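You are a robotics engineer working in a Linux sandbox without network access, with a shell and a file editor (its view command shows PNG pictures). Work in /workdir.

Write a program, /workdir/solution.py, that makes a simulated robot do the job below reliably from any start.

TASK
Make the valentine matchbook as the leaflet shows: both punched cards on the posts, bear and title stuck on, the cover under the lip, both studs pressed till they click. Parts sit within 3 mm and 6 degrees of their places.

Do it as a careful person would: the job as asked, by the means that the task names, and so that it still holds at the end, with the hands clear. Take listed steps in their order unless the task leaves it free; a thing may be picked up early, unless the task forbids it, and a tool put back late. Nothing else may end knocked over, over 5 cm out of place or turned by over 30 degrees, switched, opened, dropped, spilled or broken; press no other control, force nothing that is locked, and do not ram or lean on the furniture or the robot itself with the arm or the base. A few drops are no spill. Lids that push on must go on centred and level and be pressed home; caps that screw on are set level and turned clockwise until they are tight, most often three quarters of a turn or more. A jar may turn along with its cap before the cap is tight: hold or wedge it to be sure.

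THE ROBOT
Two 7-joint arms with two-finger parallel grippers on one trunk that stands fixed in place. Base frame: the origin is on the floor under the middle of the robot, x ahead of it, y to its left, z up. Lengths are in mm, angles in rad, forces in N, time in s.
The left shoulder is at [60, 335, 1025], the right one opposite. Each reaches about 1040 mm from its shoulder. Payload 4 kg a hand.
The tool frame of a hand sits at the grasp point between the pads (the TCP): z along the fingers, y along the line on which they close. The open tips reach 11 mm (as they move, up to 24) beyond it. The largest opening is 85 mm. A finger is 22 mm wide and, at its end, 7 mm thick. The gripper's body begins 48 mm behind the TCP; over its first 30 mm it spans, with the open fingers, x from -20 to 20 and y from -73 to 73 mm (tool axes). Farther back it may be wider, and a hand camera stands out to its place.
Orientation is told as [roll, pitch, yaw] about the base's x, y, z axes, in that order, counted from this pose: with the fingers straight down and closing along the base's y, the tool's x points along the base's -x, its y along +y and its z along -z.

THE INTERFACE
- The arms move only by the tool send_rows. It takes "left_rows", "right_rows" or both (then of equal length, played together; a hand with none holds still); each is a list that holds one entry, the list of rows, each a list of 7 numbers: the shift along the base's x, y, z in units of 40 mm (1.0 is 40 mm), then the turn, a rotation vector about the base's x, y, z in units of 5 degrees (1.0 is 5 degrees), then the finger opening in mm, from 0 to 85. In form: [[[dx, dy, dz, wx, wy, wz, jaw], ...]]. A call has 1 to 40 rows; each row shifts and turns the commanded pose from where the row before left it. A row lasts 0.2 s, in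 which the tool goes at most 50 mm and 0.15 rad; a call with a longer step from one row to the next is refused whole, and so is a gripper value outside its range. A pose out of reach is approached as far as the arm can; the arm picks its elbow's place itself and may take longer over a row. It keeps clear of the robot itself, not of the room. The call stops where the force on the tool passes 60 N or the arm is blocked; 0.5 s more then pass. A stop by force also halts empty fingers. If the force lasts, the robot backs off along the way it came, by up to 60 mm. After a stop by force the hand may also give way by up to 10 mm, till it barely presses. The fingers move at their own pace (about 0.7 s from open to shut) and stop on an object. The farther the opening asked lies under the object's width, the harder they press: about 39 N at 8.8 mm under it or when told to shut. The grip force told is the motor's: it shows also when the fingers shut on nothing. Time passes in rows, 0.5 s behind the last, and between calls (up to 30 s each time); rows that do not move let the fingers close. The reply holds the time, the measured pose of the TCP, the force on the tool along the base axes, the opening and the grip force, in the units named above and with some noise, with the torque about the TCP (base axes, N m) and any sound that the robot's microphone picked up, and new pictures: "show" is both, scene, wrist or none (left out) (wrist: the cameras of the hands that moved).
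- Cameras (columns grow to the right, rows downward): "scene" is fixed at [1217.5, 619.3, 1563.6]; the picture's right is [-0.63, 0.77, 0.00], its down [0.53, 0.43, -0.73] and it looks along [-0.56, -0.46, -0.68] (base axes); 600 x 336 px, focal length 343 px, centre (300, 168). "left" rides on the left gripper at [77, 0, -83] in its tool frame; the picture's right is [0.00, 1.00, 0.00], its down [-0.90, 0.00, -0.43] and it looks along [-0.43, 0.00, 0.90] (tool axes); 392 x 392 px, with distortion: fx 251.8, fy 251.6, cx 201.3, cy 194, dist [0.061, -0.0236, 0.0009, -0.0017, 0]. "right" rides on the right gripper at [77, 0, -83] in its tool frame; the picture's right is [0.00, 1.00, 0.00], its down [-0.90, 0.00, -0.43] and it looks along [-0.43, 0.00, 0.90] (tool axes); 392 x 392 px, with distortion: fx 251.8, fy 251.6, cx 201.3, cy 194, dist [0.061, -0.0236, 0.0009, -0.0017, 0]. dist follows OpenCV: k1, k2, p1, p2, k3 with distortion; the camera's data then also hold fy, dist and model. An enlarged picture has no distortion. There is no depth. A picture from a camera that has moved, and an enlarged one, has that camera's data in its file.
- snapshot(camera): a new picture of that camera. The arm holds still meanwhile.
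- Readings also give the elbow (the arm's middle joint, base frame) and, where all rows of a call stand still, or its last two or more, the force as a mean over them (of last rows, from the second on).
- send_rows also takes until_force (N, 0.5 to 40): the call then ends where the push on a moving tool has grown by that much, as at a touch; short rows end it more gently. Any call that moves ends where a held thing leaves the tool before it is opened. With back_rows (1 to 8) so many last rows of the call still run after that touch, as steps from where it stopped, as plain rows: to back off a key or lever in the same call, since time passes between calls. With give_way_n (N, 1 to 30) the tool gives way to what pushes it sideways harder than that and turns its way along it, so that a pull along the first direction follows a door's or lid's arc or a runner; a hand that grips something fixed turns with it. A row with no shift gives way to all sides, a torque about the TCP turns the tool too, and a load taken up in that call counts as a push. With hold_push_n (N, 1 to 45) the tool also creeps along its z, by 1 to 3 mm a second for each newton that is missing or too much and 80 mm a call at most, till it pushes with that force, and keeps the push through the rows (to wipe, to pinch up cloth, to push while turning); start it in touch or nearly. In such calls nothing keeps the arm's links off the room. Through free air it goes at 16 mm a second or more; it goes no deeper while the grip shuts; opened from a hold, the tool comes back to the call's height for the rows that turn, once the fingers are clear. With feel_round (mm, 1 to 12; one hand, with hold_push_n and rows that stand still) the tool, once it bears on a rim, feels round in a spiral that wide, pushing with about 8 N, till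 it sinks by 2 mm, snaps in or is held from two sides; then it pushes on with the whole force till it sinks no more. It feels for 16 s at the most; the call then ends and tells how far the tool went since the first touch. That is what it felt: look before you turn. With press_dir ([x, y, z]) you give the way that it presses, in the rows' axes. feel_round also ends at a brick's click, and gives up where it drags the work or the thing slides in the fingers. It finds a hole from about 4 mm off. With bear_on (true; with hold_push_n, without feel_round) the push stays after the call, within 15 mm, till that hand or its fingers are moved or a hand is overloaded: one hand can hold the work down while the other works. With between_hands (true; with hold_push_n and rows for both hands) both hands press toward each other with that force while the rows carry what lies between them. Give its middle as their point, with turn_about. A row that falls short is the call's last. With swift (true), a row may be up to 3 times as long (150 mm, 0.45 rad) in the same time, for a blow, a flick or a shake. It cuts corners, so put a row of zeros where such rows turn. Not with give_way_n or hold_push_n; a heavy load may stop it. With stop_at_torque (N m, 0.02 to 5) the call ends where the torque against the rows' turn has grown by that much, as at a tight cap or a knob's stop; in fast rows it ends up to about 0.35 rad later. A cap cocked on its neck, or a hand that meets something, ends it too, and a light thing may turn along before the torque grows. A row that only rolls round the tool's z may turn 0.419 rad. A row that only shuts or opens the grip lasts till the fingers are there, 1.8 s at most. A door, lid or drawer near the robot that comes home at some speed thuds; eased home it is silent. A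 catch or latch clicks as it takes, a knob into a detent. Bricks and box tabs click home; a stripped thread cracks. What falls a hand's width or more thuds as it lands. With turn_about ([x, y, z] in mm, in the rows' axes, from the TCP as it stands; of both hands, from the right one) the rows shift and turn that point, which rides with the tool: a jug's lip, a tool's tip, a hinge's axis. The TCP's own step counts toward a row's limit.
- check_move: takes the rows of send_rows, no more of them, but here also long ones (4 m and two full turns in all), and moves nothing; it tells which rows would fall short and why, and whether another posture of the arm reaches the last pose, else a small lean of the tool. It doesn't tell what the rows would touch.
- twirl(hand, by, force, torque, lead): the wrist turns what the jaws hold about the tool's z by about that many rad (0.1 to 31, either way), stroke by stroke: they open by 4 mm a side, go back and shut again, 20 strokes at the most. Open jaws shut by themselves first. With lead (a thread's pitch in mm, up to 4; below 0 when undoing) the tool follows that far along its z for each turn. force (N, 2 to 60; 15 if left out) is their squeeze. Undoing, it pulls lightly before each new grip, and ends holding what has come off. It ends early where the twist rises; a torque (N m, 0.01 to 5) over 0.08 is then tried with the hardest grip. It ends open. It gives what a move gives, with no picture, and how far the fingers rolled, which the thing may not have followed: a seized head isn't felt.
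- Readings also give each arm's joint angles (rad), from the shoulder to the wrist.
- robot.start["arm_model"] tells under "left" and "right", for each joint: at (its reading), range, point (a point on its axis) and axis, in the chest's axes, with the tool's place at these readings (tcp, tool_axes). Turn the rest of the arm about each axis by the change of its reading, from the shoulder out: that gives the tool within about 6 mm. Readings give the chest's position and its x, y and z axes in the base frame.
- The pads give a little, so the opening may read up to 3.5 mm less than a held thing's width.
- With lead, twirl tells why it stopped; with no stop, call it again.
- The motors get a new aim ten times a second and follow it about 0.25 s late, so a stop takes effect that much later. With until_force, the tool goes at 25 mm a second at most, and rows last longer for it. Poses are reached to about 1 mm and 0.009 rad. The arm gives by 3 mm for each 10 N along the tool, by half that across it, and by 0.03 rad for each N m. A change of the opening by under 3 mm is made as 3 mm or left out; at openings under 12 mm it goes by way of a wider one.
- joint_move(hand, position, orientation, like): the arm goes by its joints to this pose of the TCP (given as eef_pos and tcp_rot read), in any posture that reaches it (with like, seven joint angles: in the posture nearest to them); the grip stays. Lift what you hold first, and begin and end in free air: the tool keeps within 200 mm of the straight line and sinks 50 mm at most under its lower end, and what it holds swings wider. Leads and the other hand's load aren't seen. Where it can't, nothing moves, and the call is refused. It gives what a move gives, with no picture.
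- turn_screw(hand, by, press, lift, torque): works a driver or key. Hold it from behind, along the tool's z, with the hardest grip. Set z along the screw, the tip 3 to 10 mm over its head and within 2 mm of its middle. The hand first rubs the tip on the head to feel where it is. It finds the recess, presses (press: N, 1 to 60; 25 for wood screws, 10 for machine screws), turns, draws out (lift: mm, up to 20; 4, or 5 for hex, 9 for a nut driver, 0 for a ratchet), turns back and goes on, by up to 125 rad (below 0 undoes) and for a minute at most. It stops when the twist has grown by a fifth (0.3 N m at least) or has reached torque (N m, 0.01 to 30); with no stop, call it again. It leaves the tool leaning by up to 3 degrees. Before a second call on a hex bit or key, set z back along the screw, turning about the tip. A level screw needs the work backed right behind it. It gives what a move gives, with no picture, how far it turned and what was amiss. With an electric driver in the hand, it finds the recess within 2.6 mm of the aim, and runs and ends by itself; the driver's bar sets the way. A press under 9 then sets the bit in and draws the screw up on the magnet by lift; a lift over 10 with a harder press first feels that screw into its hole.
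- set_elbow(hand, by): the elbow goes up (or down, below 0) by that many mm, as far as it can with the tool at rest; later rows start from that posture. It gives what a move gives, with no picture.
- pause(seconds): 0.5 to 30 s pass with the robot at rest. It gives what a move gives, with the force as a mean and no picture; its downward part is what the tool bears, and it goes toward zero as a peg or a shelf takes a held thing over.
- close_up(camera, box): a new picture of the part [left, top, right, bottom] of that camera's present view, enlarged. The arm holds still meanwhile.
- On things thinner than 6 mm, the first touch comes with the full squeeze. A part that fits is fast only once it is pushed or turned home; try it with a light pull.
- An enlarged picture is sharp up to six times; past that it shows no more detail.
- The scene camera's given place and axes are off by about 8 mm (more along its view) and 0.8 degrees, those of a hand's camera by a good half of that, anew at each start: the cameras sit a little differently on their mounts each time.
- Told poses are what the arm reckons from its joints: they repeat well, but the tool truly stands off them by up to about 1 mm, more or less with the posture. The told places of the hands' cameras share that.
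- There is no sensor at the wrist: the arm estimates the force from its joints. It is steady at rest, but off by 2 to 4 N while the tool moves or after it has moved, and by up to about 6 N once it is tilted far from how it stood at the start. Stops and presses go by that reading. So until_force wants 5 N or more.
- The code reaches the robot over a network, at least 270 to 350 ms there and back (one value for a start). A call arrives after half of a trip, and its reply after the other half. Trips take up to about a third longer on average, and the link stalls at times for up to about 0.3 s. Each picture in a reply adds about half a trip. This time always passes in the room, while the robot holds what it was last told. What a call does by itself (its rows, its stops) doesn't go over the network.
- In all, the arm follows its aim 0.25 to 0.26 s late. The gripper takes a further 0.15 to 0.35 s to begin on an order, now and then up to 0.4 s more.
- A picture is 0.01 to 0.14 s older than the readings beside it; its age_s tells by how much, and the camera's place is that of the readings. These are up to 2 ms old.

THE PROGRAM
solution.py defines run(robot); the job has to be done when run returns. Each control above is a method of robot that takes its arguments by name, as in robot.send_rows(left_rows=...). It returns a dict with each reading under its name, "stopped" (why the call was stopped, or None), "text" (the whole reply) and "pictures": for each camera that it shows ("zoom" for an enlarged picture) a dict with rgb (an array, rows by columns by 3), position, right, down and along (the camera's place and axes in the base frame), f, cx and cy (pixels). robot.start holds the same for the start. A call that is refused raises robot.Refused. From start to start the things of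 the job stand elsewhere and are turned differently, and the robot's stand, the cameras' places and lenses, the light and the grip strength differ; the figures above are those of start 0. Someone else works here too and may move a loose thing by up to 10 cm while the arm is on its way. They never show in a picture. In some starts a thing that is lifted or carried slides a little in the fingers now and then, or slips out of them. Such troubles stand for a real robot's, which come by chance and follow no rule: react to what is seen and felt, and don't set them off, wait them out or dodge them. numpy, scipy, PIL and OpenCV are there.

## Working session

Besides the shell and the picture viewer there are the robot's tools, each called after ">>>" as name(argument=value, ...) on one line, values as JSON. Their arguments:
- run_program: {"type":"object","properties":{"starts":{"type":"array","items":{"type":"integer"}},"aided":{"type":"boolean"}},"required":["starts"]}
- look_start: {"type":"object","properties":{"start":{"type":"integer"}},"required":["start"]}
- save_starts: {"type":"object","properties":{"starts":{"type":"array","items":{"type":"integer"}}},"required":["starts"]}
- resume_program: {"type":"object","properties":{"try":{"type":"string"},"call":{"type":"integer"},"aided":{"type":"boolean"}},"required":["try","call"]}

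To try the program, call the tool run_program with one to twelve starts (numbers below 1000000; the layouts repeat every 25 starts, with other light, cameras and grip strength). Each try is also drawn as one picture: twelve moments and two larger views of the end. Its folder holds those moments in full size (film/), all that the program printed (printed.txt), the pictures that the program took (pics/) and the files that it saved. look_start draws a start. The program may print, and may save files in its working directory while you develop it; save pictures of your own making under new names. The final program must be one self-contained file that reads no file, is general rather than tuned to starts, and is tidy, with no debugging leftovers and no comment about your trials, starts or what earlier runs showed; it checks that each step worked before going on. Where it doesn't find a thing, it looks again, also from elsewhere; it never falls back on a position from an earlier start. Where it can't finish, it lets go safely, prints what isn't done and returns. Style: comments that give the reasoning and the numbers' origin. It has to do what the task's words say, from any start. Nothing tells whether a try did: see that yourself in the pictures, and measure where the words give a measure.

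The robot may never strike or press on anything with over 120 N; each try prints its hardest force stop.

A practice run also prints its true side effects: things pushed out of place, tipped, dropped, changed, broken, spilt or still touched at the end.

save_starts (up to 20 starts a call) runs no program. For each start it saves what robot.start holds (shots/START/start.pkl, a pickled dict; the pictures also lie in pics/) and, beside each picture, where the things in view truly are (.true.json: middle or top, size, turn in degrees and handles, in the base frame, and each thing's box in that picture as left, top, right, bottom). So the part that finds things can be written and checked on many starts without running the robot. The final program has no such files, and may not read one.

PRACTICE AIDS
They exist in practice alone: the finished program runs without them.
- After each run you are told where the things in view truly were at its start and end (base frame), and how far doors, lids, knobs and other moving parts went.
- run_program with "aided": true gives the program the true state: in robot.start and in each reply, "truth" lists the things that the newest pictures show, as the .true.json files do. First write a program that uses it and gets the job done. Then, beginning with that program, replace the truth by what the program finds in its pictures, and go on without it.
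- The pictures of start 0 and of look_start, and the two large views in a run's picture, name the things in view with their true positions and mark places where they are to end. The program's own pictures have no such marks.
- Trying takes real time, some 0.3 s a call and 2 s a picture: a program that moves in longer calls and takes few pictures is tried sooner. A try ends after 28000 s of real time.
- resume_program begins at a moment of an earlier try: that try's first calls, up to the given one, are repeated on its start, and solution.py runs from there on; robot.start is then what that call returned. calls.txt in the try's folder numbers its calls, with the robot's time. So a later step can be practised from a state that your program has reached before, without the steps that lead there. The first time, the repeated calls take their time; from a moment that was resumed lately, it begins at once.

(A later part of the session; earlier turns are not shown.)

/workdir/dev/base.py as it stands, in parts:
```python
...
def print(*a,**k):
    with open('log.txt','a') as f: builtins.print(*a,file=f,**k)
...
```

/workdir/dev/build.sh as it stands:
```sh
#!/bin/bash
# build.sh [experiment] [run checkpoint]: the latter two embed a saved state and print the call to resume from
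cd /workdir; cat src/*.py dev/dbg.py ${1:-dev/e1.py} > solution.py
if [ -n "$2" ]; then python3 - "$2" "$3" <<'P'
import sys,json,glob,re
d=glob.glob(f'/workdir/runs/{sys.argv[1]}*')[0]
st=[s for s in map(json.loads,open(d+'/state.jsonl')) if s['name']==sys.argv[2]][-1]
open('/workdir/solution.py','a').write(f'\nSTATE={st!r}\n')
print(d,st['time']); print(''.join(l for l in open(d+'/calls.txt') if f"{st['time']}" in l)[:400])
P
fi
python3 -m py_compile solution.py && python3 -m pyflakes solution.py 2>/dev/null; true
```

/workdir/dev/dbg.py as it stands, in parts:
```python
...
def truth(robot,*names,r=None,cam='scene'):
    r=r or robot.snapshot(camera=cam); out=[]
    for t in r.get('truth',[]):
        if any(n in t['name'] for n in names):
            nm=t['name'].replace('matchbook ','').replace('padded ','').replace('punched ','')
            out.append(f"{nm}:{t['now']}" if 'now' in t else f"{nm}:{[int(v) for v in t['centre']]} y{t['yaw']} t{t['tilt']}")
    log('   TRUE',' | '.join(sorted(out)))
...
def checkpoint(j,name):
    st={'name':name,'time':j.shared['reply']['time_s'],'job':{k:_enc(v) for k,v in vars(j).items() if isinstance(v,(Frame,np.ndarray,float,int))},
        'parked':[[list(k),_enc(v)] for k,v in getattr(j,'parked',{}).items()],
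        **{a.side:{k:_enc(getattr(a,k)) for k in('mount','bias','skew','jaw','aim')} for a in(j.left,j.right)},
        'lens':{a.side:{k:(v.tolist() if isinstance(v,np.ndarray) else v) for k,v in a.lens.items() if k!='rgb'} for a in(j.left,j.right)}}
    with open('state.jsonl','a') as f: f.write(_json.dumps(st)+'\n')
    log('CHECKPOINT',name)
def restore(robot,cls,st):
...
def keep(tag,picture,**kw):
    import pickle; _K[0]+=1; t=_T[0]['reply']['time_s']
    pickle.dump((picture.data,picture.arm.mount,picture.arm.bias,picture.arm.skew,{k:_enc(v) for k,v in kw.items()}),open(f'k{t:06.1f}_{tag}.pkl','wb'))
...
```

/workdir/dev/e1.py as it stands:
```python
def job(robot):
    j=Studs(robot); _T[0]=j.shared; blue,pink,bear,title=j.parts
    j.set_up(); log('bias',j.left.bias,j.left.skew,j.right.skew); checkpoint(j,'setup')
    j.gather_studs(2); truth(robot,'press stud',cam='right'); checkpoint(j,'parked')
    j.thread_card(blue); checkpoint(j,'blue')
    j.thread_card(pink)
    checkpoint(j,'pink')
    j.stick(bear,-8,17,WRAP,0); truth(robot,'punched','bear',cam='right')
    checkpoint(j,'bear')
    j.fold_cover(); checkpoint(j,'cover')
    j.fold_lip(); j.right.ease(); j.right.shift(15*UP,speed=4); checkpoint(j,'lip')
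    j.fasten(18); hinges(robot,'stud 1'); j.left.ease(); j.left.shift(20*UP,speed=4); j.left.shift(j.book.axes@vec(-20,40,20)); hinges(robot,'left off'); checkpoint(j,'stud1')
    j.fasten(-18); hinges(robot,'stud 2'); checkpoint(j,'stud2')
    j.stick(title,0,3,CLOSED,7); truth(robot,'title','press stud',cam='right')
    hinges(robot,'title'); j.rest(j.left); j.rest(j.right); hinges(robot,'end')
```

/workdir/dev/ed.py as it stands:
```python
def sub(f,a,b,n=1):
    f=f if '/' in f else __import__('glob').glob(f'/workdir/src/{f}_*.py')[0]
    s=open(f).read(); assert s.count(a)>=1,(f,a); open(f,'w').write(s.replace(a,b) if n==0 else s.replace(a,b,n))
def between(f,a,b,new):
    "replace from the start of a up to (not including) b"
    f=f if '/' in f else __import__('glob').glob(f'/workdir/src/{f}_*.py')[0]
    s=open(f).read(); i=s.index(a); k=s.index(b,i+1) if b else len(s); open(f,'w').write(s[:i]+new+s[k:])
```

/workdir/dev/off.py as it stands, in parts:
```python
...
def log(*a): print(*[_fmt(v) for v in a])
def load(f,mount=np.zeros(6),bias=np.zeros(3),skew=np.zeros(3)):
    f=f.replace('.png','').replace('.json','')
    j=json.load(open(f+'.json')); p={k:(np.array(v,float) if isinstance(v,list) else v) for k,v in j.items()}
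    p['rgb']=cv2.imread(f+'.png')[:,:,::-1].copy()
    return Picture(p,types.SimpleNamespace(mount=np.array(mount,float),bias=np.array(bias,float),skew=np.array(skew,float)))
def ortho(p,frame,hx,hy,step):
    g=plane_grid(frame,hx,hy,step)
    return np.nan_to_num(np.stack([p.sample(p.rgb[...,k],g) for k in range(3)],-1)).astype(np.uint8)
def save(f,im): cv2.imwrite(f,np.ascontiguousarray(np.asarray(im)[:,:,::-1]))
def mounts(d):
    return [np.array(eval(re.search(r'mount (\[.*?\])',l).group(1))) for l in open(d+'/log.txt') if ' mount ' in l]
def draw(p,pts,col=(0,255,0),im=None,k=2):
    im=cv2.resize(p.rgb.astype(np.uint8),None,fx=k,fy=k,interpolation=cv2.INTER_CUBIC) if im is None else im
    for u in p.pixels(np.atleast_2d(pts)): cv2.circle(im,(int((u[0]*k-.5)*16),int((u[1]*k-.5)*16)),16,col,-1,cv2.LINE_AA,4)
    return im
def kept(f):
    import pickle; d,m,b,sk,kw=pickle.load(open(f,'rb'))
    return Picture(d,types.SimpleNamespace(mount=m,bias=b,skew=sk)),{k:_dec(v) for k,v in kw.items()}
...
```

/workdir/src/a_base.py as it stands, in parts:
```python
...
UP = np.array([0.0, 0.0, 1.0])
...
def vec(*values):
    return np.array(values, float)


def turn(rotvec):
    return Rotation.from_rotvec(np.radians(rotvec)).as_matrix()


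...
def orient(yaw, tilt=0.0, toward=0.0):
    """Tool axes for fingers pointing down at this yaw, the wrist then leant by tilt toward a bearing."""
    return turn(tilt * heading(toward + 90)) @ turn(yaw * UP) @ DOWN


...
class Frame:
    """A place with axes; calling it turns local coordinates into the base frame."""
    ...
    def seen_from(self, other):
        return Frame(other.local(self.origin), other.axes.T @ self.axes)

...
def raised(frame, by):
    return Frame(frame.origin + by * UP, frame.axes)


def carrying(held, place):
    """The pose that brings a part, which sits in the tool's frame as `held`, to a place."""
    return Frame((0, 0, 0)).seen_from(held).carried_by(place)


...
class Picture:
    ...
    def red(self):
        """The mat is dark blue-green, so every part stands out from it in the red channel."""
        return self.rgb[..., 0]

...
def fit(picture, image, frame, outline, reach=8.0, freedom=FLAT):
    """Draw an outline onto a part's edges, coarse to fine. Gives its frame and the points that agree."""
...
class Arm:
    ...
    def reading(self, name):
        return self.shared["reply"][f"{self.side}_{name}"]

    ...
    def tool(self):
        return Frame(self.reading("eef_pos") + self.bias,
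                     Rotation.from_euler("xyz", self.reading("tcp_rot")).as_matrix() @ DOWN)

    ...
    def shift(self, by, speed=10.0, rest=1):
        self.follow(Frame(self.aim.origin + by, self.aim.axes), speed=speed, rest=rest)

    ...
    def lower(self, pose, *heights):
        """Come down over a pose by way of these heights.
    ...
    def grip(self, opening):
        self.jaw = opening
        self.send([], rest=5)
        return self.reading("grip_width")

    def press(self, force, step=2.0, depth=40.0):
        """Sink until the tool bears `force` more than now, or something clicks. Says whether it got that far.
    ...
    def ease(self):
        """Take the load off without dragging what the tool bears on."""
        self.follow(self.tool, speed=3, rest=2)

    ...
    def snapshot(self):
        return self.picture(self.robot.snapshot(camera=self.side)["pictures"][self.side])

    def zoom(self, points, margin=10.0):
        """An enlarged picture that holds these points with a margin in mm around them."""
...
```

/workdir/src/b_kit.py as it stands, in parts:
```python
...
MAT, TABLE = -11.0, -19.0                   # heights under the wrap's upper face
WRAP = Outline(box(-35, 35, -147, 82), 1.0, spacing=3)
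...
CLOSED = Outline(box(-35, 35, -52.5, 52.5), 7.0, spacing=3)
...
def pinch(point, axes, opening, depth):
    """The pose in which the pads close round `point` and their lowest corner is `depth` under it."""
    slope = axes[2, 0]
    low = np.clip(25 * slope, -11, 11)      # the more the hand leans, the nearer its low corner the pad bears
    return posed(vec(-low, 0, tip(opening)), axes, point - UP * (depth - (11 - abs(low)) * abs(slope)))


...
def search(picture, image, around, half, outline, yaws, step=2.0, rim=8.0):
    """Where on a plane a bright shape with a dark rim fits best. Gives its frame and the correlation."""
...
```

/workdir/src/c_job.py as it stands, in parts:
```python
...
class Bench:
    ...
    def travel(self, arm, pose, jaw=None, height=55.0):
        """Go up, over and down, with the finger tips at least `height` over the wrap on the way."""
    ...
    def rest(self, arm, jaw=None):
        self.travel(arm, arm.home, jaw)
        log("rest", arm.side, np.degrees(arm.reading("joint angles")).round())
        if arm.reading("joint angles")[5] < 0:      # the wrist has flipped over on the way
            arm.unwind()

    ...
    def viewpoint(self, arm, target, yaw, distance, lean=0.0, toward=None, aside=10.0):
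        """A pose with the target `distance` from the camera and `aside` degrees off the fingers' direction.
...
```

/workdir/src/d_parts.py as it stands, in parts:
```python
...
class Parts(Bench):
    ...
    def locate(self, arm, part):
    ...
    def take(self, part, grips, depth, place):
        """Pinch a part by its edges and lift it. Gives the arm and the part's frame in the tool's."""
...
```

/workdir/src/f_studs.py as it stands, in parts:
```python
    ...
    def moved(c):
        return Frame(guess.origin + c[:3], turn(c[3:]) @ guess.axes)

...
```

View /tmp/a.png

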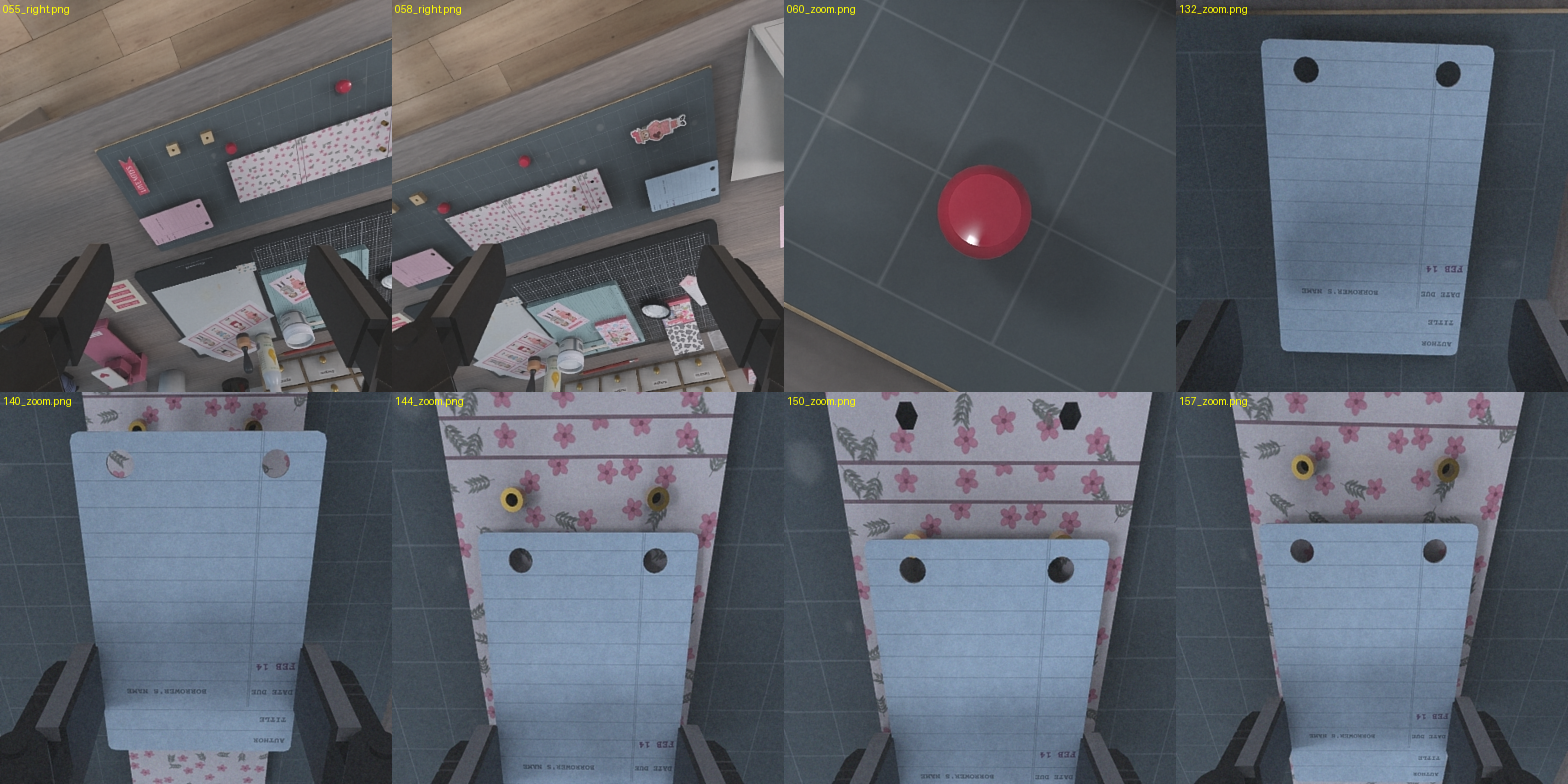

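```bash
cd /workdir && cat > /tmp/t.py <<'E'
exec(open('dev/off.py').read())
d='runs/038_start5'; m=mounts(d)
board=Frame((640.64,-80.65,768.45),turn(-0.18*UP))
for f in '078_right 091_right 094_zoom 097_zoom 099_zoom 111_right 124_right 126_right'.split():
    p=load(f'{d}/pics/{f}',m[1],skew=(-0.43,-1.39,-.52)); fr,ag=fit(p,p.red(),board,WRAP,12); log(f,fr.seen_from(board),ag.mean())
import pickle
st=pickle.load(open('shots/0/start.pkl','rb')); am=st['arm_model']['right']
print(am if not isinstance(am,dict) else {k:(v[:2] if k=='joints' else v) for k,v in am.items()})
E
python3 /tmp/t.py; sed -n 66,84p runs/038_start5/calls.txt | tr '\n' ';'
```

```text
078_right <[-1.56, 0.63, -0.0] y0.35 t0.0> 0.28
091_right <[-1.0, 0.58, -0.0] y0.17 t0.0> 0.51
094_zoom <[0.0, 0.0, 0.0] y-0.00 t0.0> 0.00
097_zoom <[0.48, 0.55, 0.0] y0.08 t0.0> 0.10
099_zoom <[0.0, 0.0, 0.0] y-0.00 t0.0> 0.00
111_right <[-1.36, 0.66, -0.0] y0.30 t0.0> 0.39
124_right <[-1.15, 0.89, -0.0] y0.19 t0.0> 0.57
126_right <[-1.23, 0.89, -0.0] y0.18 t0.0> 0.57
{'at': [-0.66288, 0.30212, -1.27235, 1.54339, 0.28885, 1.50849, 2.52724], 'range': [[-3.05433, 3.05433], [-2.19911, 2.19911], [-3.05433, 3.05433], [0.03491, 2.53073], [-3.05433, 3.05433], [-2.04204, 2.04204], [-3.05433, 3.05433]], 'point': [[60.0, -330.0, -128.4], [56.7, -334.2, 0.0], [102.1, -377.8, 200.8], [148.0, -411.3, 403.5], [314.6, -286.3, 392.6], [400.9, -225.2, 386.1], [400.9, -224.9, 218.6]], 'axis': [[0.0, 0.0, 1.0], [0.6153, 0.7883, 0.0], [-0.2346, 0.1831, -0.9547], [-0.5384, 0.7933, 0.2844], [-0.8155, -0.5755, 0.0613], [-0.5765, 0.8171, 0.0002], [-0.0008, -0.0007, 1.0]], 'slides': [False, False, False, False, False, False, False], 'tcp': [401.0, -224.8, 76.6], 'tool_axes': [[-1.0, -0.0001, -0.0008], [-0.0001, 1.0, 0.0007], [0.0008, 0.0007,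 -1.0]]}
66 148.2 s send_rows;67 149.8 s send_rows;68 152.1 s send_rows;69 154.0 s send_rows;70 154.3 s snapshot;71 154.9 s close_up;72 159.2 s send_rows;73 159.6 s close_up;74 164.0 s send_rows;75 164.3 s close_up;76 169.5 s send_rows;77 169.9 s close_up;78 171.9 s send_rows;79 173.6 s send_rows;80 175.1 s send_rows;81 177.4 s send_rows;82 179.3 s send_rows;83 182.8 s send_rows;84 184.0 s send_rows;
```

```bash
cd /workdir && cat > /tmp/t.py <<'E'
exec(open('dev/off.py').read())
d='runs/038_start5'; m=mounts(d)
board=Frame((640.64,-80.65,768.45),turn(-0.18*UP))
ims=[]
p=load(f'{d}/pics/126_right',m[1],skew=(-0.43,-1.39,-.52)); ims.append(draw(p,board(WRAP.points),k=1))
for f in '132_zoom 140_zoom 144_zoom'.split():
    p=load(f'{d}/pics/{f}',m[3],bias=(1.44,-.06,-.38),skew=(0.76,.99,.42)); ims.append(draw(p,board(np.r_[WRAP.points,[(18,43,6.6),(-18,43,6.6)]]),k=1))
save('/tmp/a.png',np.hstack(ims))
E
python3 /tmp/t.py; ls runs/038_start5/film; sed -n 98,116p runs/038_start5/calls.txt | tr '\n' ';'
```

```text
00_0s.png
01_17s.png
02_47s.png
03_68s.png
04_89s.png
05_111s.png
06_143s.png
07_174s.png
08_204s.png
09_249s.png
10_310s.png
11_346s.png
98 204.5 s snapshot;99 205.1 s close_up;100 205.7 s snapshot;101 209.2 s send_rows;102 223.4 s joint_move;103 232.2 s send_rows;104 233.5 s send_rows;105 233.9 s close_up;106 235.7 s send_rows;107 237.3 s send_rows;108 238.8 s send_rows;109 241.3 s send_rows;110 243.2 s send_rows;111 246.0 s send_rows;112 246.5 s close_up;113 248.6 s send_rows;114 250.3 s send_rows;115 250.6 s close_up;116 252.4 s send_rows;
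```

View /tmp/a.png

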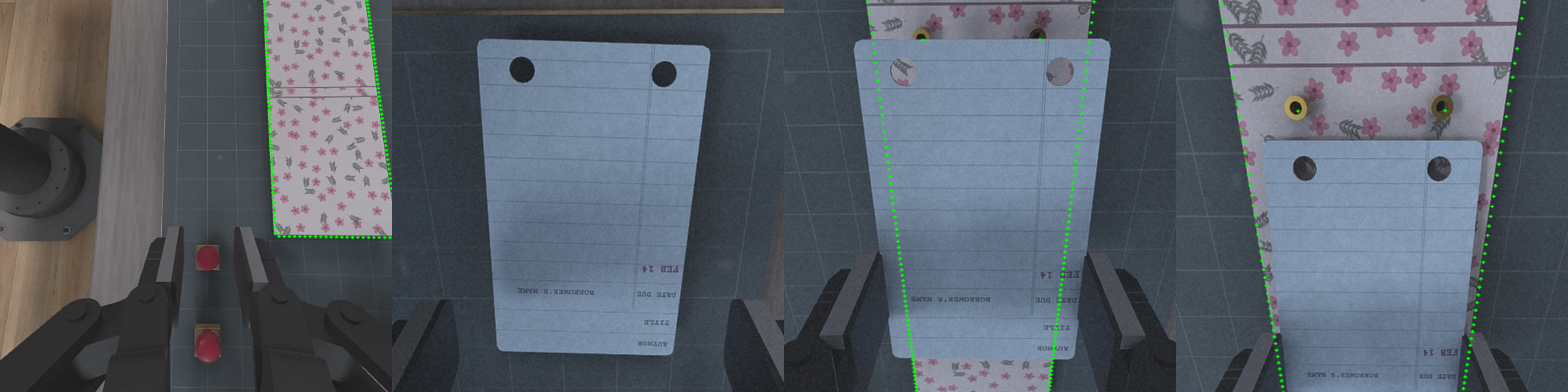

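```bash
cd /workdir && cat > dev/e2.py <<'E'
def job(robot):
    j=restore(robot,Studs,STATE); blue,pink,bear,title=j.parts; arm=j.right
    for part,spot,grips,depth in ((pink,(-66,-60),[(arm,vec(0,-10,0),orient(-90))],3.8),(title,(-70,20),[(arm,vec(0,0,0),orient(-90,45,-90))],3.2),(bear,(-70,90),[(arm,vec(0,-8,0),orient(-90,45,-90))],3.6)):
        place=j.board.moved((*spot,MAT+part.outline.thickness))
        arm,held=j.take(part,grips,depth,raised(place,15))
        j.travel(arm,carrying(held,raised(place,12)))
        arm.grip(part.width+14); truth(robot,part.name.split()[0],cam='right'); arm.shift(30*UP); truth(robot,part.name.split()[0],cam='right')
        part.frame=place
        j.locate(arm,part)
        for lean in (0,30):
          try:
            point=grips[0][1]
            pose=pinch(part.frame(point),part.frame.axes@orient(-90,lean,-90),part.width+7,part.outline.thickness)
            j.travel(arm,raised(pose,10),jaw=part.width+7,height=10)
            arm.lower(pose,5,2)
            arm.press(3,step=1,depth=8); log('touch',arm.tool.origin-pose.origin,arm.reading('ft_force'))
            w=arm.grip(part.width-3); log('grip',w,arm.reading('grasp_force'),arm.reading('ft_force'),arm.tool.origin-pose.origin)
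            for k in range(3):
                arm.shift(5*UP,speed=2); log('lift',arm.reading('grip_width'),arm.reading('ft_force')); truth(robot,part.name.split()[0],cam='right')
            arm.zoom(part.frame(part.outline.corners))
            arm.shift(-9*UP); 
          except Failure as f: log('FAIL',f)
          arm.grip(part.width+14); arm.shift(30*UP); j.locate(arm,part)
        checkpoint(j,part.name)
E
dev/build.sh dev/e2.py 038_start8 parked
```

```text
/workdir/runs/038_start8 268.0
128 268.0 s send_rows
```

>>> resume_program(try="038_start8", call=128, aided=true)

```text
start 8: the program ran to its end; ended at 484 s after 150 calls; force stops 0; side effects: none; picture: runs/039_start8/film.png
truly, at the start (base frame, mm): blue punched card middle [675.0, 205.0, 771.0], turned 178.0 degrees; pink punched card middle [675.0, -225.0, 771.0], turned -178.0 degrees; padded bear sticker middle [580.0, 188.0, 771.0], turned 180.0 degrees; padded title sticker middle [580.0, -245.0, 771.0], turned 180.0 degrees; red press stud middle [750.0, 113.0, 758.0], turned -97.0 degrees; red press stud middle [727.0, -226.0, 766.0], turned -27.0 degrees; matchbook wrap front cover middle [640.0, -83.0, 768.0], turned to -0.0 degrees (shut 90.0, open 0.0); matchbook wrap spine middle [640.0, -36.0, 768.0], turned to -0.0 degrees (shut 90.0, open 0.0); matchbook leaflet middle [643.0, 542.0, 883.0], turned -87.0 degrees; matchbook wrap middle [640.0, 20.0, 768.0], turned 180.0 degrees; grey project board middle [635.0, -10.0, 760.0], turned -90.0 degrees; matchbook wrap lip middle [640.0, 91.0, 768.0], turned to 0.0 degrees (shut 90.0, open 0.0); matchbook wrap foot fold middle [640.0, 76.0, 768.0], turned to 0.0 degrees (shut 90.0, open 0.0)
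truly, at the end (base frame, mm): blue punched card middle [676.0, 205.0, 771.0], turned 178.0 degrees; pink punched card middle [575.0, -39.0, 759.0], turned 179.0 degrees; padded bear sticker middle [566.0, 132.0, 759.0], turned 10.0 degrees; padded title sticker middle [570.0, 39.0, 759.0], turned -180.0 degrees; red press stud middle [566.0, -141.0, 770.0], turned 44.0 degrees; red press stud middle [566.0, -185.0, 770.0], turned -27.0 degrees; matchbook wrap lip middle [645.0, 95.0, 769.0], turned to -0.0 degrees (shut 90.0, open 0.0); matchbook wrap foot fold middle [646.0, 80.0, 769.0], turned to 0.4 degrees (shut 90.0, open 0.0); matchbook wrap middle [649.0, 24.0, 768.0], turned -177.0 degrees; grey project board middle [636.0, -10.0, 760.0], turned -90.0 degrees; matchbook wrap spine middle [653.0, -32.0, 768.0], turned to 0.1 degrees (shut 90.0, open 0.0); matchbook wrap front cover middle [656.0, -80.0, 768.0], turned to -0.1 degrees (shut 90.0, open 0.0); matchbook leaflet middle [643.0, 542.0, 883.0], turned -87.0 degrees; envelope cutout middle [913.0, 185.0, 757.0], turned -90.0 degrees; floral card scrap middle [836.0, -154.0, 756.0], turned -92.0 degrees; decorated library card middle [918.0, -78.0, 765.0], turned -68.0 degrees
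truly, parts that move: matchbook wrap front cover turns from 90 (shut) to 0 (open) degrees: -0 at the start, -0.1 to -0 on the way, -0.1 at the end; matchbook wrap spine turns from 90 (shut) to 0 (open) degrees: -0 at the start, -0 to 0.2 on the way, 0.1 at the end; matchbook wrap lip turns from 90 (shut) to 0 (open) degrees: 0 at the start, 0 to 0 on the way, -0 at the end; matchbook wrap foot fold turns from 90 (shut) to 0 (open) degrees: 0 at the start, 0 to 0.4 on the way, 0.4 at the end
```

```bash
cd /workdir && d=$(ls -d runs/* | tail -1); echo $d; cut -c1-200 $d/log.txt
```

```text
runs/039_start8
270.6 locate pink card <[35.53, -245.14, 1.66] y2.00 t0.1> 0.82 1.00
278.1 gripped right [0.0, -10.0, 0.0] 58.00 16.50 [0.23, -0.05, 0.44]
285.4    TRUE pink card:[574, -39, 759] y179.0 t0
287.7    TRUE pink card:[574, -39, 759] y179.0 t0
287.7 locate pink card <[-66.11, -59.44, -10.29] y-0.65 t0.1> 0.90 1.00
299.7 touch [4.14, -0.01, 7.39] [6.2, -2.1, 18.0]
301.9 grip 57.30 7.80 [3.7, -1.9, 23.3] [5.04, -0.01, 10.89]
303.6 lift 56.80 [5.1, -1.4, 16.9]
303.6    TRUE pink card:[574, -39, 758] y179.0 t0
305.7 lift 56.40 [4.5, -0.9, 10.1]
305.7    TRUE pink card:[574, -39, 758] y179.0 t0
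307.8 lift 55.20 [1.9, -2.1, 1.0]
307.8    TRUE pink card:[574, -39, 759] y179.0 t0
314.7 locate pink card <[-65.71, -59.47, -10.21] y-0.64 t0.1> 0.91 1.00
325.3 touch [3.33, 0.83, 7.9] [3.9, 2.0, 16.0]
327.5 grip 56.40 6.60 [4.8, -0.7, 18.6] [5.23, -0.57, 10.5]
329.1 lift 55.90 [5.1, -0.8, 14.1]
329.1    TRUE pink card:[574, -39, 758] y179.0 t0
331.2 lift 54.70 [0.5, 0.5, -0.3]
331.2    TRUE pink card:[574, -39, 759] y179.0 t0
333.4 lift 54.70 [0.5, 0.3, -0.6]
333.4    TRUE pink card:[574, -39, 759] y179.0 t0
339.9 locate pink card <[-65.69, -58.88, -10.37] y-0.63 t0.1> 0.89 1.00
339.9 CHECKPOINT pink card
343.2 locate title <[-58.86, -264.48, 3.22] y-0.02 t0.0> 0.92 1.00
350.5 gripped right [0.0, 0.0, 0.0] 55.90 16.50 [-0.29, 0.01, 0.33]
358.1    TRUE title sticker:[570, 39, 759] y-180.0 t0
360.5    TRUE title sticker:[570, 39, 759] y-180.0 t0
360.5 locate title <[-70.16, 19.46, -8.85] y0.12 t0.0> 0.90 1.00
371.7 touch [0.75, 0.37, 4.43] [0.0, -1.1, 8.1]
374.0 grip 54.10 1.80 [2.9, -1.2, 8.3] [1.45, 0.07, 5.33]
375.6 lift 53.60 [1.6, -0.5, 1.3]
375.6    TRUE title sticker:[570, 39, 759] y-180.0 t0
377.7 lift 53.60 [1.8, -0.6, 0.7]
377.7    TRUE title sticker:[570, 39, 759] y-180.0 t0
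379.9 lift 53.60 [1.3, -0.9, 0.7]
379.9    TRUE title sticker:[570, 39, 759] y-180.0 t0
386.4 locate title <[-70.13, 18.76, -8.9] y0.03 t0.0> 0.94 0.95
394.9 touch [0.01, 0.04, 2.75] [-0.9, -0.1, 5.4]
397.1 grip 54.10 0.70 [0.1, -1.0, 6.5] [2.11, -0.66, 3.75]
398.7 lift 53.60 [0.6, -0.6, 0.0]
398.7    TRUE title sticker:[570, 39, 759] y-180.0 t0
400.9 lift 53.60 [0.8, 0.1, -0.2]
400.9    TRUE title sticker:[570, 39, 759] y-180.0 t0
403.0 lift 53.60 [1.0, -0.7, 0.4]
403.0    TRUE title sticker:[570, 39, 759] y-180.0 t0
409.3 locate title <[-69.94, 18.99, -8.84] y0.04 t0.0> 0.93 1.00
409.3 CHECKPOINT title
412.1 locate bear <[-59.69, 168.67, 4.29] y0.62 t0.0> 0.88 0.89
419.2 gripped right [0.0, -8.0, 0.0] 24.80 20.30 [-0.26, 0.23, 0.08]
425.5    TRUE bear sticker:[570, 109, 759] y180.0 t0
427.8    TRUE bear sticker:[570, 109, 759] y180.0 t0
427.8 locate bear <[-70.1, 89.68, -7.78] y0.33 t0.0> 0.87 0.84
440.5 touch [0.07, 0.46, -0.76] [0.9, -0.5, 3.6]
442.8 grip 25.50 17.20 [0.1, -0.1, 5.4] [-0.93, 0.06, 0.04]
444.4 lift 25.50 [1.6, -1.3, 1.2]
444.4    TRUE bear sticker:[570, 109, 764] y180.0 t6
446.5 lift 25.50 [0.7, -1.1, 0.7]
446.5    TRUE bear sticker:[569, 109, 770] y180.0 t6
448.6 lift 25.50 [0.0, -1.1, 0.5]
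448.6    TRUE bear sticker:[570, 109, 775] y180.0 t6
455.0 locate bear <[-62.95, 100.04, -7.8] y3.95 t0.0> -0.06 0.27
468.6 touch [-0.23, 0.49, -0.81] [-0.5, 0.3, 3.3]
470.9 grip 22.30 0.10 [0.1, -0.8, 5.4] [-0.13, -0.41, -0.11]
472.5 lift 22.30 [0.2, -0.6, 0.2]
472.5    TRUE bear sticker:[566, 132, 759] y10.0 t180
474.6 lift 22.30 [0.8, 0.0, 0.0]
474.6    TRUE bear sticker:[566, 132, 759] y10.0 t180
476.8 lift 22.30 [0.8, 0.3, -1.3]
476.8    TRUE bear sticker:[566, 132, 759] y10.0 t180
483.1 locate bear <[-70.61, 99.68, -7.8] y0.78 t0.0> 0.39 0.19
483.1 CHECKPOINT bear
```

```bash
cd /workdir && cat > dev/e2.py <<'E'
def job(robot):
    j=restore(robot,Studs,STATE); blue,pink,bear,title=j.parts; arm=j.right
    for part,spot,grips,depth in ((pink,(0,-95),[(arm,vec(0,-10,0),orient(-90))],3.8),(title,(0,-10),[(arm,vec(0,0,0),orient(-90,45,-90))],3.2)):
        place=j.board.moved((*spot,part.outline.thickness))
        arm,held=j.take(part,grips,depth,raised(place,15))
        j.travel(arm,carrying(held,raised(place,12)))
        arm.grip(part.width+14); arm.shift(30*UP); truth(robot,part.name.split()[0],cam='right')
        part.frame=place
        for lean,force in ((0,2),(30,2),(0,6)):
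          try:
            point=grips[0][1]
            pose=pinch(part.frame(point),part.frame.axes@orient(-90,lean,-90),part.width+6,part.outline.thickness)
            j.travel(arm,raised(pose,10),jaw=part.width+6,height=10)
            arm.lower(pose,5,2)
            arm.press(force,step=1,depth=8); log('touch',lean,arm.tool.origin-pose.origin,arm.reading('ft_force'))
            w=arm.grip(part.width-3); log('grip',w,arm.reading('grasp_force'),arm.reading('ft_force'),arm.tool.origin-pose.origin)
            arm.ease()
            for k in range(2):
                arm.shift(6*UP,speed=2); log('lift',arm.reading('grip_width'),arm.reading('grasp_force'),arm.reading('ft_force')); truth(robot,part.name.split()[0],cam='right')
            arm.zoom(part.frame(part.outline.corners))
            arm.shift(-11*UP); 
          except Failure as f: log('FAIL',f)
          arm.grip(part.width+14); arm.shift(30*UP); truth(robot,part.name.split()[0],cam='right')
        checkpoint(j,part.name)
E
dev/build.sh dev/e2.py 038_start8 parked
```

```text
/workdir/runs/038_start8 268.0
128 268.0 s send_rows
```

>>> resume_program(try="038_start8", call=128, aided=true)

```text
start 8: the program ran to its end; ended at 465 s after 122 calls; force stops 0; side effects: none; picture: runs/040_start8/film.png
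truly, at the start (base frame, mm): blue punched card middle [675.0, 205.0, 771.0], turned 178.0 degrees; pink punched card middle [675.0, -225.0, 771.0], turned -178.0 degrees; padded bear sticker middle [580.0, 188.0, 771.0], turned 180.0 degrees; padded title sticker middle [580.0, -245.0, 771.0], turned 180.0 degrees; red press stud middle [750.0, 113.0, 758.0], turned -97.0 degrees; red press stud middle [727.0, -226.0, 766.0], turned -27.0 degrees; matchbook wrap front cover middle [640.0, -83.0, 768.0], turned to -0.0 degrees (shut 90.0, open 0.0); matchbook wrap spine middle [640.0, -36.0, 768.0], turned to -0.0 degrees (shut 90.0, open 0.0); matchbook leaflet middle [643.0, 542.0, 883.0], turned -87.0 degrees; matchbook wrap middle [640.0, 20.0, 768.0], turned 180.0 degrees; grey project board middle [635.0, -10.0, 760.0], turned -90.0 degrees; matchbook wrap lip middle [640.0, 91.0, 768.0], turned to 0.0 degrees (shut 90.0, open 0.0); matchbook wrap foot fold middle [640.0, 76.0, 768.0], turned to 0.0 degrees (shut 90.0, open 0.0)
truly, at the end (base frame, mm): blue punched card middle [675.0, 205.0, 771.0], turned 178.0 degrees; pink punched card middle [647.0, -72.0, 769.0], turned -177.0 degrees; padded bear sticker middle [580.0, 189.0, 771.0], turned 180.0 degrees; padded title sticker middle [643.0, 11.0, 771.0], turned 180.0 degrees; red press stud middle [564.0, -140.0, 770.0], turned 44.0 degrees; red press stud middle [564.0, -184.0, 770.0], turned -27.0 degrees; matchbook wrap middle [632.0, 23.0, 769.0], turned -180.0 degrees; matchbook wrap spine middle [632.0, -32.0, 770.0], turned to 0.7 degrees (shut 90.0, open 0.0); grey project board middle [634.0, -10.0, 760.0], turned -90.0 degrees; matchbook wrap foot fold middle [632.0, 79.0, 769.0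], turned to 1.2 degrees (shut 90.0, open 0.0); matchbook wrap lip middle [632.0, 95.0, 769.0], turned to 0.0 degrees (shut 90.0, open 0.0); matchbook wrap front cover middle [633.0, -80.0, 771.0], turned to -0.1 degrees (shut 90.0, open 0.0); floral card scrap middle [836.0, -154.0, 756.0], turned -92.0 degrees; decorated library card middle [918.0, -78.0, 765.0], turned -68.0 degrees; black craft mat middle [949.0, -51.0, 753.0], turned -90.0 degrees; matchbook leaflet middle [643.0, 542.0, 883.0], turned -87.0 degrees
truly, parts that move: matchbook wrap front cover turns from 90 (shut) to 0 (open) degrees: -0 at the start, -0.4 to 0.4 on the way, -0.1 at the end; matchbook wrap spine turns from 90 (shut) to 0 (open) degrees: -0 at the start, -0.9 to 1.1 on the way, 0.7 at the end; matchbook wrap lip turns from 90 (shut) to 0 (open) degrees: 0 at the start, 0 to 0 on the way, 0 at the end; matchbook wrap foot fold turns from 90 (shut) to 0 (open) degrees: 0 at the start, 0 to 1.2 on the way, 1.2 at the end
```

```bash
cd /workdir && d=$(ls -d runs/* | tail -1); echo $d; cut -c1-200 $d/log.txt
```

```text
runs/040_start8
270.6 locate pink card <[35.53, -245.14, 1.66] y2.00 t0.1> 0.82 1.00
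278.2 gripped right [0.0, -10.0, 0.0] 58.00 16.30 [0.03, -0.25, 0.24]
286.9    TRUE pink card:[641, -75, 770] y180.0 t0
298.0 touch 0 [0.41, -0.18, -0.26] [1.1, -0.9, 4.7]
300.3 grip 54.50 1.70 [1.3, -0.8, 8.8] [0.61, -0.58, 2.94]
303.7 lift 54.10 0.00 [0.4, -0.6, 0.5]
303.7    TRUE pink card:[640, -75, 770] y180.0 t0
306.1 lift 54.10 0.10 [0.5, -1.1, 0.7]
306.1    TRUE pink card:[640, -75, 770] y180.0 t0
312.8    TRUE pink card:[640, -75, 770] y180.0 t0
323.1 touch 30 [-0.19, 0.26, -0.23] [-0.3, 0.1, 2.6]
325.3 grip 57.50 17.30 [1.1, -0.1, 5.5] [0.21, 0.66, 1.47]
327.7    REPLY right stopped in row 3 (right hand): the held thing left the tool; the commanded pose is now the measured one q [28.0, 60.0, 40.0, 76.0, 109.0, -71.0, -59.0] tool [640.7, -84.5, 792.7]
327.7 FAIL the right hand was stopped: stopped in row 3 (right hand): the held thing left the tool; the commanded pose is now the measured one
331.7    TRUE pink card:[636, -75, 769] y177.0 t0
350.0 touch 0 [0.01, 0.82, -2.86] [-1.5, -0.7, 6.3]
352.2 grip 56.40 5.50 [-4.8, -2.1, 12.7] [-0.49, 1.42, 1.64]
355.9 lift 55.20 0.10 [0.6, -1.2, 1.0]
355.9    TRUE pink card:[641, -74, 769] y180.0 t0
358.3 lift 55.20 0.10 [2.3, -0.4, 0.4]
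358.3    TRUE pink card:[641, -74, 769] y180.0 t0
365.0    TRUE pink card:[641, -74, 769] y180.0 t0
365.0 CHECKPOINT pink card
368.3 locate title <[-60.7, -264.13, 3.06] y-0.15 t0.0> 0.94 1.00
375.8 gripped right [0.0, 0.0, 0.0] 55.90 16.40 [-0.24, 0.26, -0.51]
385.1    TRUE title sticker:[640, 9, 771] y-180.0 t1
397.2 touch 0 [0.36, 0.12, -0.56] [1.1, -1.5, 4.2]
400.3    REPLY right stopped in row 5 (right hand): the held thing left the tool; the commanded pose is now the measured one q [47.0, 70.0, 53.0, 48.0, 130.0, -79.0, -100.0] tool [638.6, 10.5, 788.9]
400.3 FAIL the right hand was stopped: stopped in row 5 (right hand): the held thing left the tool; the commanded pose is now the measured one
405.2    TRUE title sticker:[637, 10, 771] y-180.0 t1
418.8 touch 30 [-0.54, 0.61, -1.67] [-2.4, -0.7, 3.0]
421.2 grip 55.20 16.40 [1.7, -1.4, 6.1] [2.06, -0.59, 1.73]
425.1 lift 55.20 20.90 [-0.5, -0.4, -0.1]
425.1    TRUE title sticker:[642, 10, 782] y-179.0 t11
427.5 lift 55.20 21.20 [0.7, -1.4, 0.0]
427.5    TRUE title sticker:[642, 11, 788] y-179.0 t11
434.0    TRUE title sticker:[642, 10, 771] y-179.0 t1
452.4 touch 0 [-0.94, 0.32, -2.86] [-3.0, -2.1, 6.9]
454.9 grip 54.70 19.60 [0.0, -0.2, 10.8] [1.76, 0.82, 2.04]
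459.1 lift 54.70 41.60 [0.7, -1.0, 0.7]
459.1    TRUE title sticker:[641, 11, 784] y-180.0 t13
460.7    REPLY right stopped in row 3 (right hand): the held thing left the tool; the commanded pose is now the measured one q [46.0, 70.0, 52.0, 46.0, 131.0, -81.0, -101.0] tool [641.7, 11.2, 799.5]
460.7 FAIL the right hand was stopped: stopped in row 3 (right hand): the held thing left the tool; the commanded pose is now the measured one
464.8    TRUE title sticker:[643, 11, 771] y180.0 t1
464.8 CHECKPOINT title
```

```bash
cd /workdir && ls runs/039_start8/pics | grep png | tail -4; ls runs/038_start3/pics | grep png | tail -14 | tr '\n' ' '; python3 - <<'E'
import pickle
st=pickle.load(open('/workdir/shots/0/start.pkl','rb')); print([k for k in st])
E
cat > dev/e2.py <<'E'
def job(robot):
    j=restore(robot,Studs,STATE); arm=j.right
    j.rest(j.left)
    for y in (-230,-60,180):
        j.travel(arm,j.viewpoint(arm,j.board(-10,y,0),-20,220,25,180,aside=25),jaw=85)
        keep('bed',arm.snapshot(),board=j.board)
    j.travel(arm,j.viewpoint(arm,j.book.origin,-20,220,25,180,aside=25),jaw=85)
    keep('book',arm.zoom(j.book(CLOSED.corners),20),board=j.book); truth(robot,'wrap','title','stud',cam='right')
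    j.travel(arm,j.viewpoint(arm,j.book.origin,-90,220,25,-90,aside=25),jaw=85)
    keep('book',arm.zoom(j.book(CLOSED.corners),20),board=j.book)
E
python3 - <<'E'
exec(open('/workdir/dev/ed.py').read())
sub('/workdir/dev/e2.py',"    j.rest(j.left)\n","    j.book=Frame(j.book.origin,j.book.axes)\n")
E
dev/build.sh dev/e2.py 038_start3 stud2; tail -1 runs/038_start3/calls.txt
```

```text
311_right.png
313_right.png
314_zoom.png
318_zoom.png
302_zoom.png 311_zoom.png 312_right.png 330_scene.png 333_zoom.png 341_zoom.png 354_scene.png 358_scene.png 362_zoom.png 363_right.png 364_scene.png 367_scene.png 368_left.png 369_right.png ['stopped', 'text', 'time_s', 'left_eef_pos', 'left_tcp_rot', 'left_ft_force', 'left_moment', 'left_grip_width', 'left_grasp_force', 'left_joint angles', 'left_elbow', 'right_eef_pos', 'right_tcp_rot', 'right_ft_force', 'right_moment', 'right_grip_width', 'right_grasp_force', 'right_joint angles', 'right_elbow', 'chest position', 'chest axes', 'pictures', 'arm_model']
/workdir/runs/038_start3 545.5
288 545.5 s send_rows

327 616.4 s snapshot
```

>>> resume_program(try="038_start3", call=324, aided=true)

```text
start 3: the program ran to its end; ended at 631 s after 11 calls; force stops 0; side effects: none; picture: runs/041_start3/film.png
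truly, at the start (base frame, mm): blue punched card middle [725.0, 205.0, 771.0], turned 178.0 degrees; pink punched card middle [725.0, -225.0, 771.0], turned -178.0 degrees; padded bear sticker middle [630.0, 188.0, 771.0], turned 180.0 degrees; padded title sticker middle [630.0, -245.0, 771.0], turned 180.0 degrees; red press stud middle [618.0, 60.0, 766.0], turned -164.0 degrees; red press stud middle [748.0, -58.0, 766.0], turned 66.0 degrees; matchbook wrap front cover middle [690.0, -83.0, 768.0], turned to -0.0 degrees (shut 90.0, open 0.0); matchbook wrap spine middle [690.0, -36.0, 768.0], turned to -0.0 degrees (shut 90.0, open 0.0); grey project board middle [685.0, -10.0, 760.0], turned -90.0 degrees; matchbook wrap middle [690.0, 20.0, 768.0], turned 180.0 degrees; matchbook wrap foot fold middle [690.0, 76.0, 768.0], turned to 0.0 degrees (shut 90.0, open 0.0); matchbook wrap lip middle [690.0, 91.0, 768.0], turned to 0.0 degrees (shut 90.0, open 0.0); matchbook leaflet middle [710.0, 557.0, 883.0], turned -90.0 degrees; floral card scrap middle [886.0, -154.0, 756.0], turned -92.0 degrees
truly, at the end (base frame, mm): blue punched card middle [688.0, 26.0, 770.0], turned -179.0 degrees; padded bear sticker middle [688.0, 16.0, 773.0], turned 180.0 degrees; padded title sticker middle [689.0, -10.0, 777.0], turned -179.0 degrees; red press stud middle [670.0, 67.0, 780.0], turned -165.0 degrees; red press stud middle [706.0, 67.0, 780.0], turned 67.0 degrees; matchbook wrap front cover middle [689.0, 17.0, 776.0], turned to 86.8 degrees (shut 90.0, open 0.0); matchbook wrap spine middle [689.0, -28.0, 772.0], turned to 92.7 degrees (shut 90.0, open 0.0); matchbook wrap middle [689.0, 24.0, 768.0], turned -179.0 degrees; grey project board middle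 [685.0, -10.0, 760.0], turned -90.0 degrees; matchbook wrap lip middle [688.0, 63.0, 777.0], turned to 76.5 degrees (shut 90.0, open 0.0); matchbook wrap foot fold middle [688.0, 75.0, 773.0], turned to 101.4 degrees (shut 90.0, open 0.0); decorated library card middle [968.0, -78.0, 765.0], turned -68.0 degrees; black craft mat middle [999.0, -51.0, 753.0], turned -90.0 degrees; scoring board middle [1020.0, -37.0, 762.0], turned -89.0 degrees; envelope cutout middle [963.0, 185.0, 757.0], turned -90.0 degrees; black jar lid middle [1013.0, 108.0, 769.0], turned -89.0 degrees
truly, parts that move: matchbook wrap front cover turns from 90 (shut) to 0 (open) degrees: -0 at the start, -0 to 94.6 on the way, 86.8 at the end; matchbook wrap spine turns from 90 (shut) to 0 (open) degrees: -0 at the start, -1.1 to 118.9 on the way, 92.7 at the end; matchbook wrap foot fold turns from 90 (shut) to 0 (open) degrees: 0 at the start, 0 to 117.9 on the way, 101.4 at the end; matchbook wrap lip turns from 90 (shut) to 0 (open) degrees: 0 at the start, -6.3 to 89.7 on the way, 76.5 at the end
```

```bash
cd /workdir && d=$(ls -d runs/* | tail -1); echo $d; cut -c1-400 $d/log.txt; ls $d
```

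```text
runs/041_start3
626.3    TRUE red press stud:[670, 67, 780] y-165.0 t0 | red press stud:[706, 67, 780] y67.0 t0 | title sticker:[689, -10, 777] y-179.0 t0 | wrap foot fold:101.4 | wrap front cover:86.8 | wrap lip:76.5 | wrap spine:92.7 | wrap:[689, 24, 768] y-179.0 t0
calls.txt
film
film.png
k0618.3_bed.pkl
k0620.8_bed.pkl
k0623.9_bed.pkl
k0626.3_book.pkl
k0630.5_book.pkl
log.txt
pics
printed.txt
solution.py
```

```bash
cd /workdir && cat > /tmp/t.py <<'E'
exec(open('dev/off.py').read())
fs=sorted(glob.glob('runs/041_start3/k*.pkl'))
def grid(im,x0,y0,step):
    im=np.ascontiguousarray(im)
    for v in range(-400,400,20):
        r=int((v-x0)/step); c=int((v-y0)/step)
        if 0<=r<im.shape[0]: cv2.putText(im,str(v),(0,r+4),0,0.35,(255,255,0)); cv2.line(im,(25,r),(33,r),(255,255,0))
        if 0<=c<im.shape[1]: cv2.putText(im,str(v),(c-12,10),0,0.35,(255,255,0)); cv2.line(im,(c,13),(c,20),(255,255,0))
    return im
ims=[]
for f,y in zip(fs,(-230,-100,180)):
    p,k=kept(f); b=k['board']
    ims.append(grid(np.clip(ortho(p,b.moved((-5,y,0)),110,85,1/3)*1.3,0,255).astype(np.uint8),-115,y-85,1/3))
top=np.hstack(ims)
low=[]
for f in fs[3:]:
    p,k=kept(f); b=k['board']
    fr,sc=search(p,p.red(),raised(b,7),(30,30),CLOSED,range(-12,13,3)); fr,ag=fit(p,p.red(),fr,CLOSED,3,vec(5,5,0.2,0.05,0.05,3)); log(fr,sc,ag.mean())
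    low.append(draw(p,fr(CLOSED.points),k=1))
low.append(cv2.imread('runs/039_start8/pics/318_zoom.png')[:,:,::-1])
low=np.hstack(low); low=np.pad(low,((0,0),(0,top.shape[1]-low.shape[1]),(0,0)))
save('/tmp/a.png',np.vstack([top,low]))
E
python3 /tmp/t.py
```

```text
<[688.84, 25.07, 775.49] y0.09 t0.1> 0.80 0.69
<[688.52, 30.18, 775.73] y0.68 t0.0> 0.84 0.75
```

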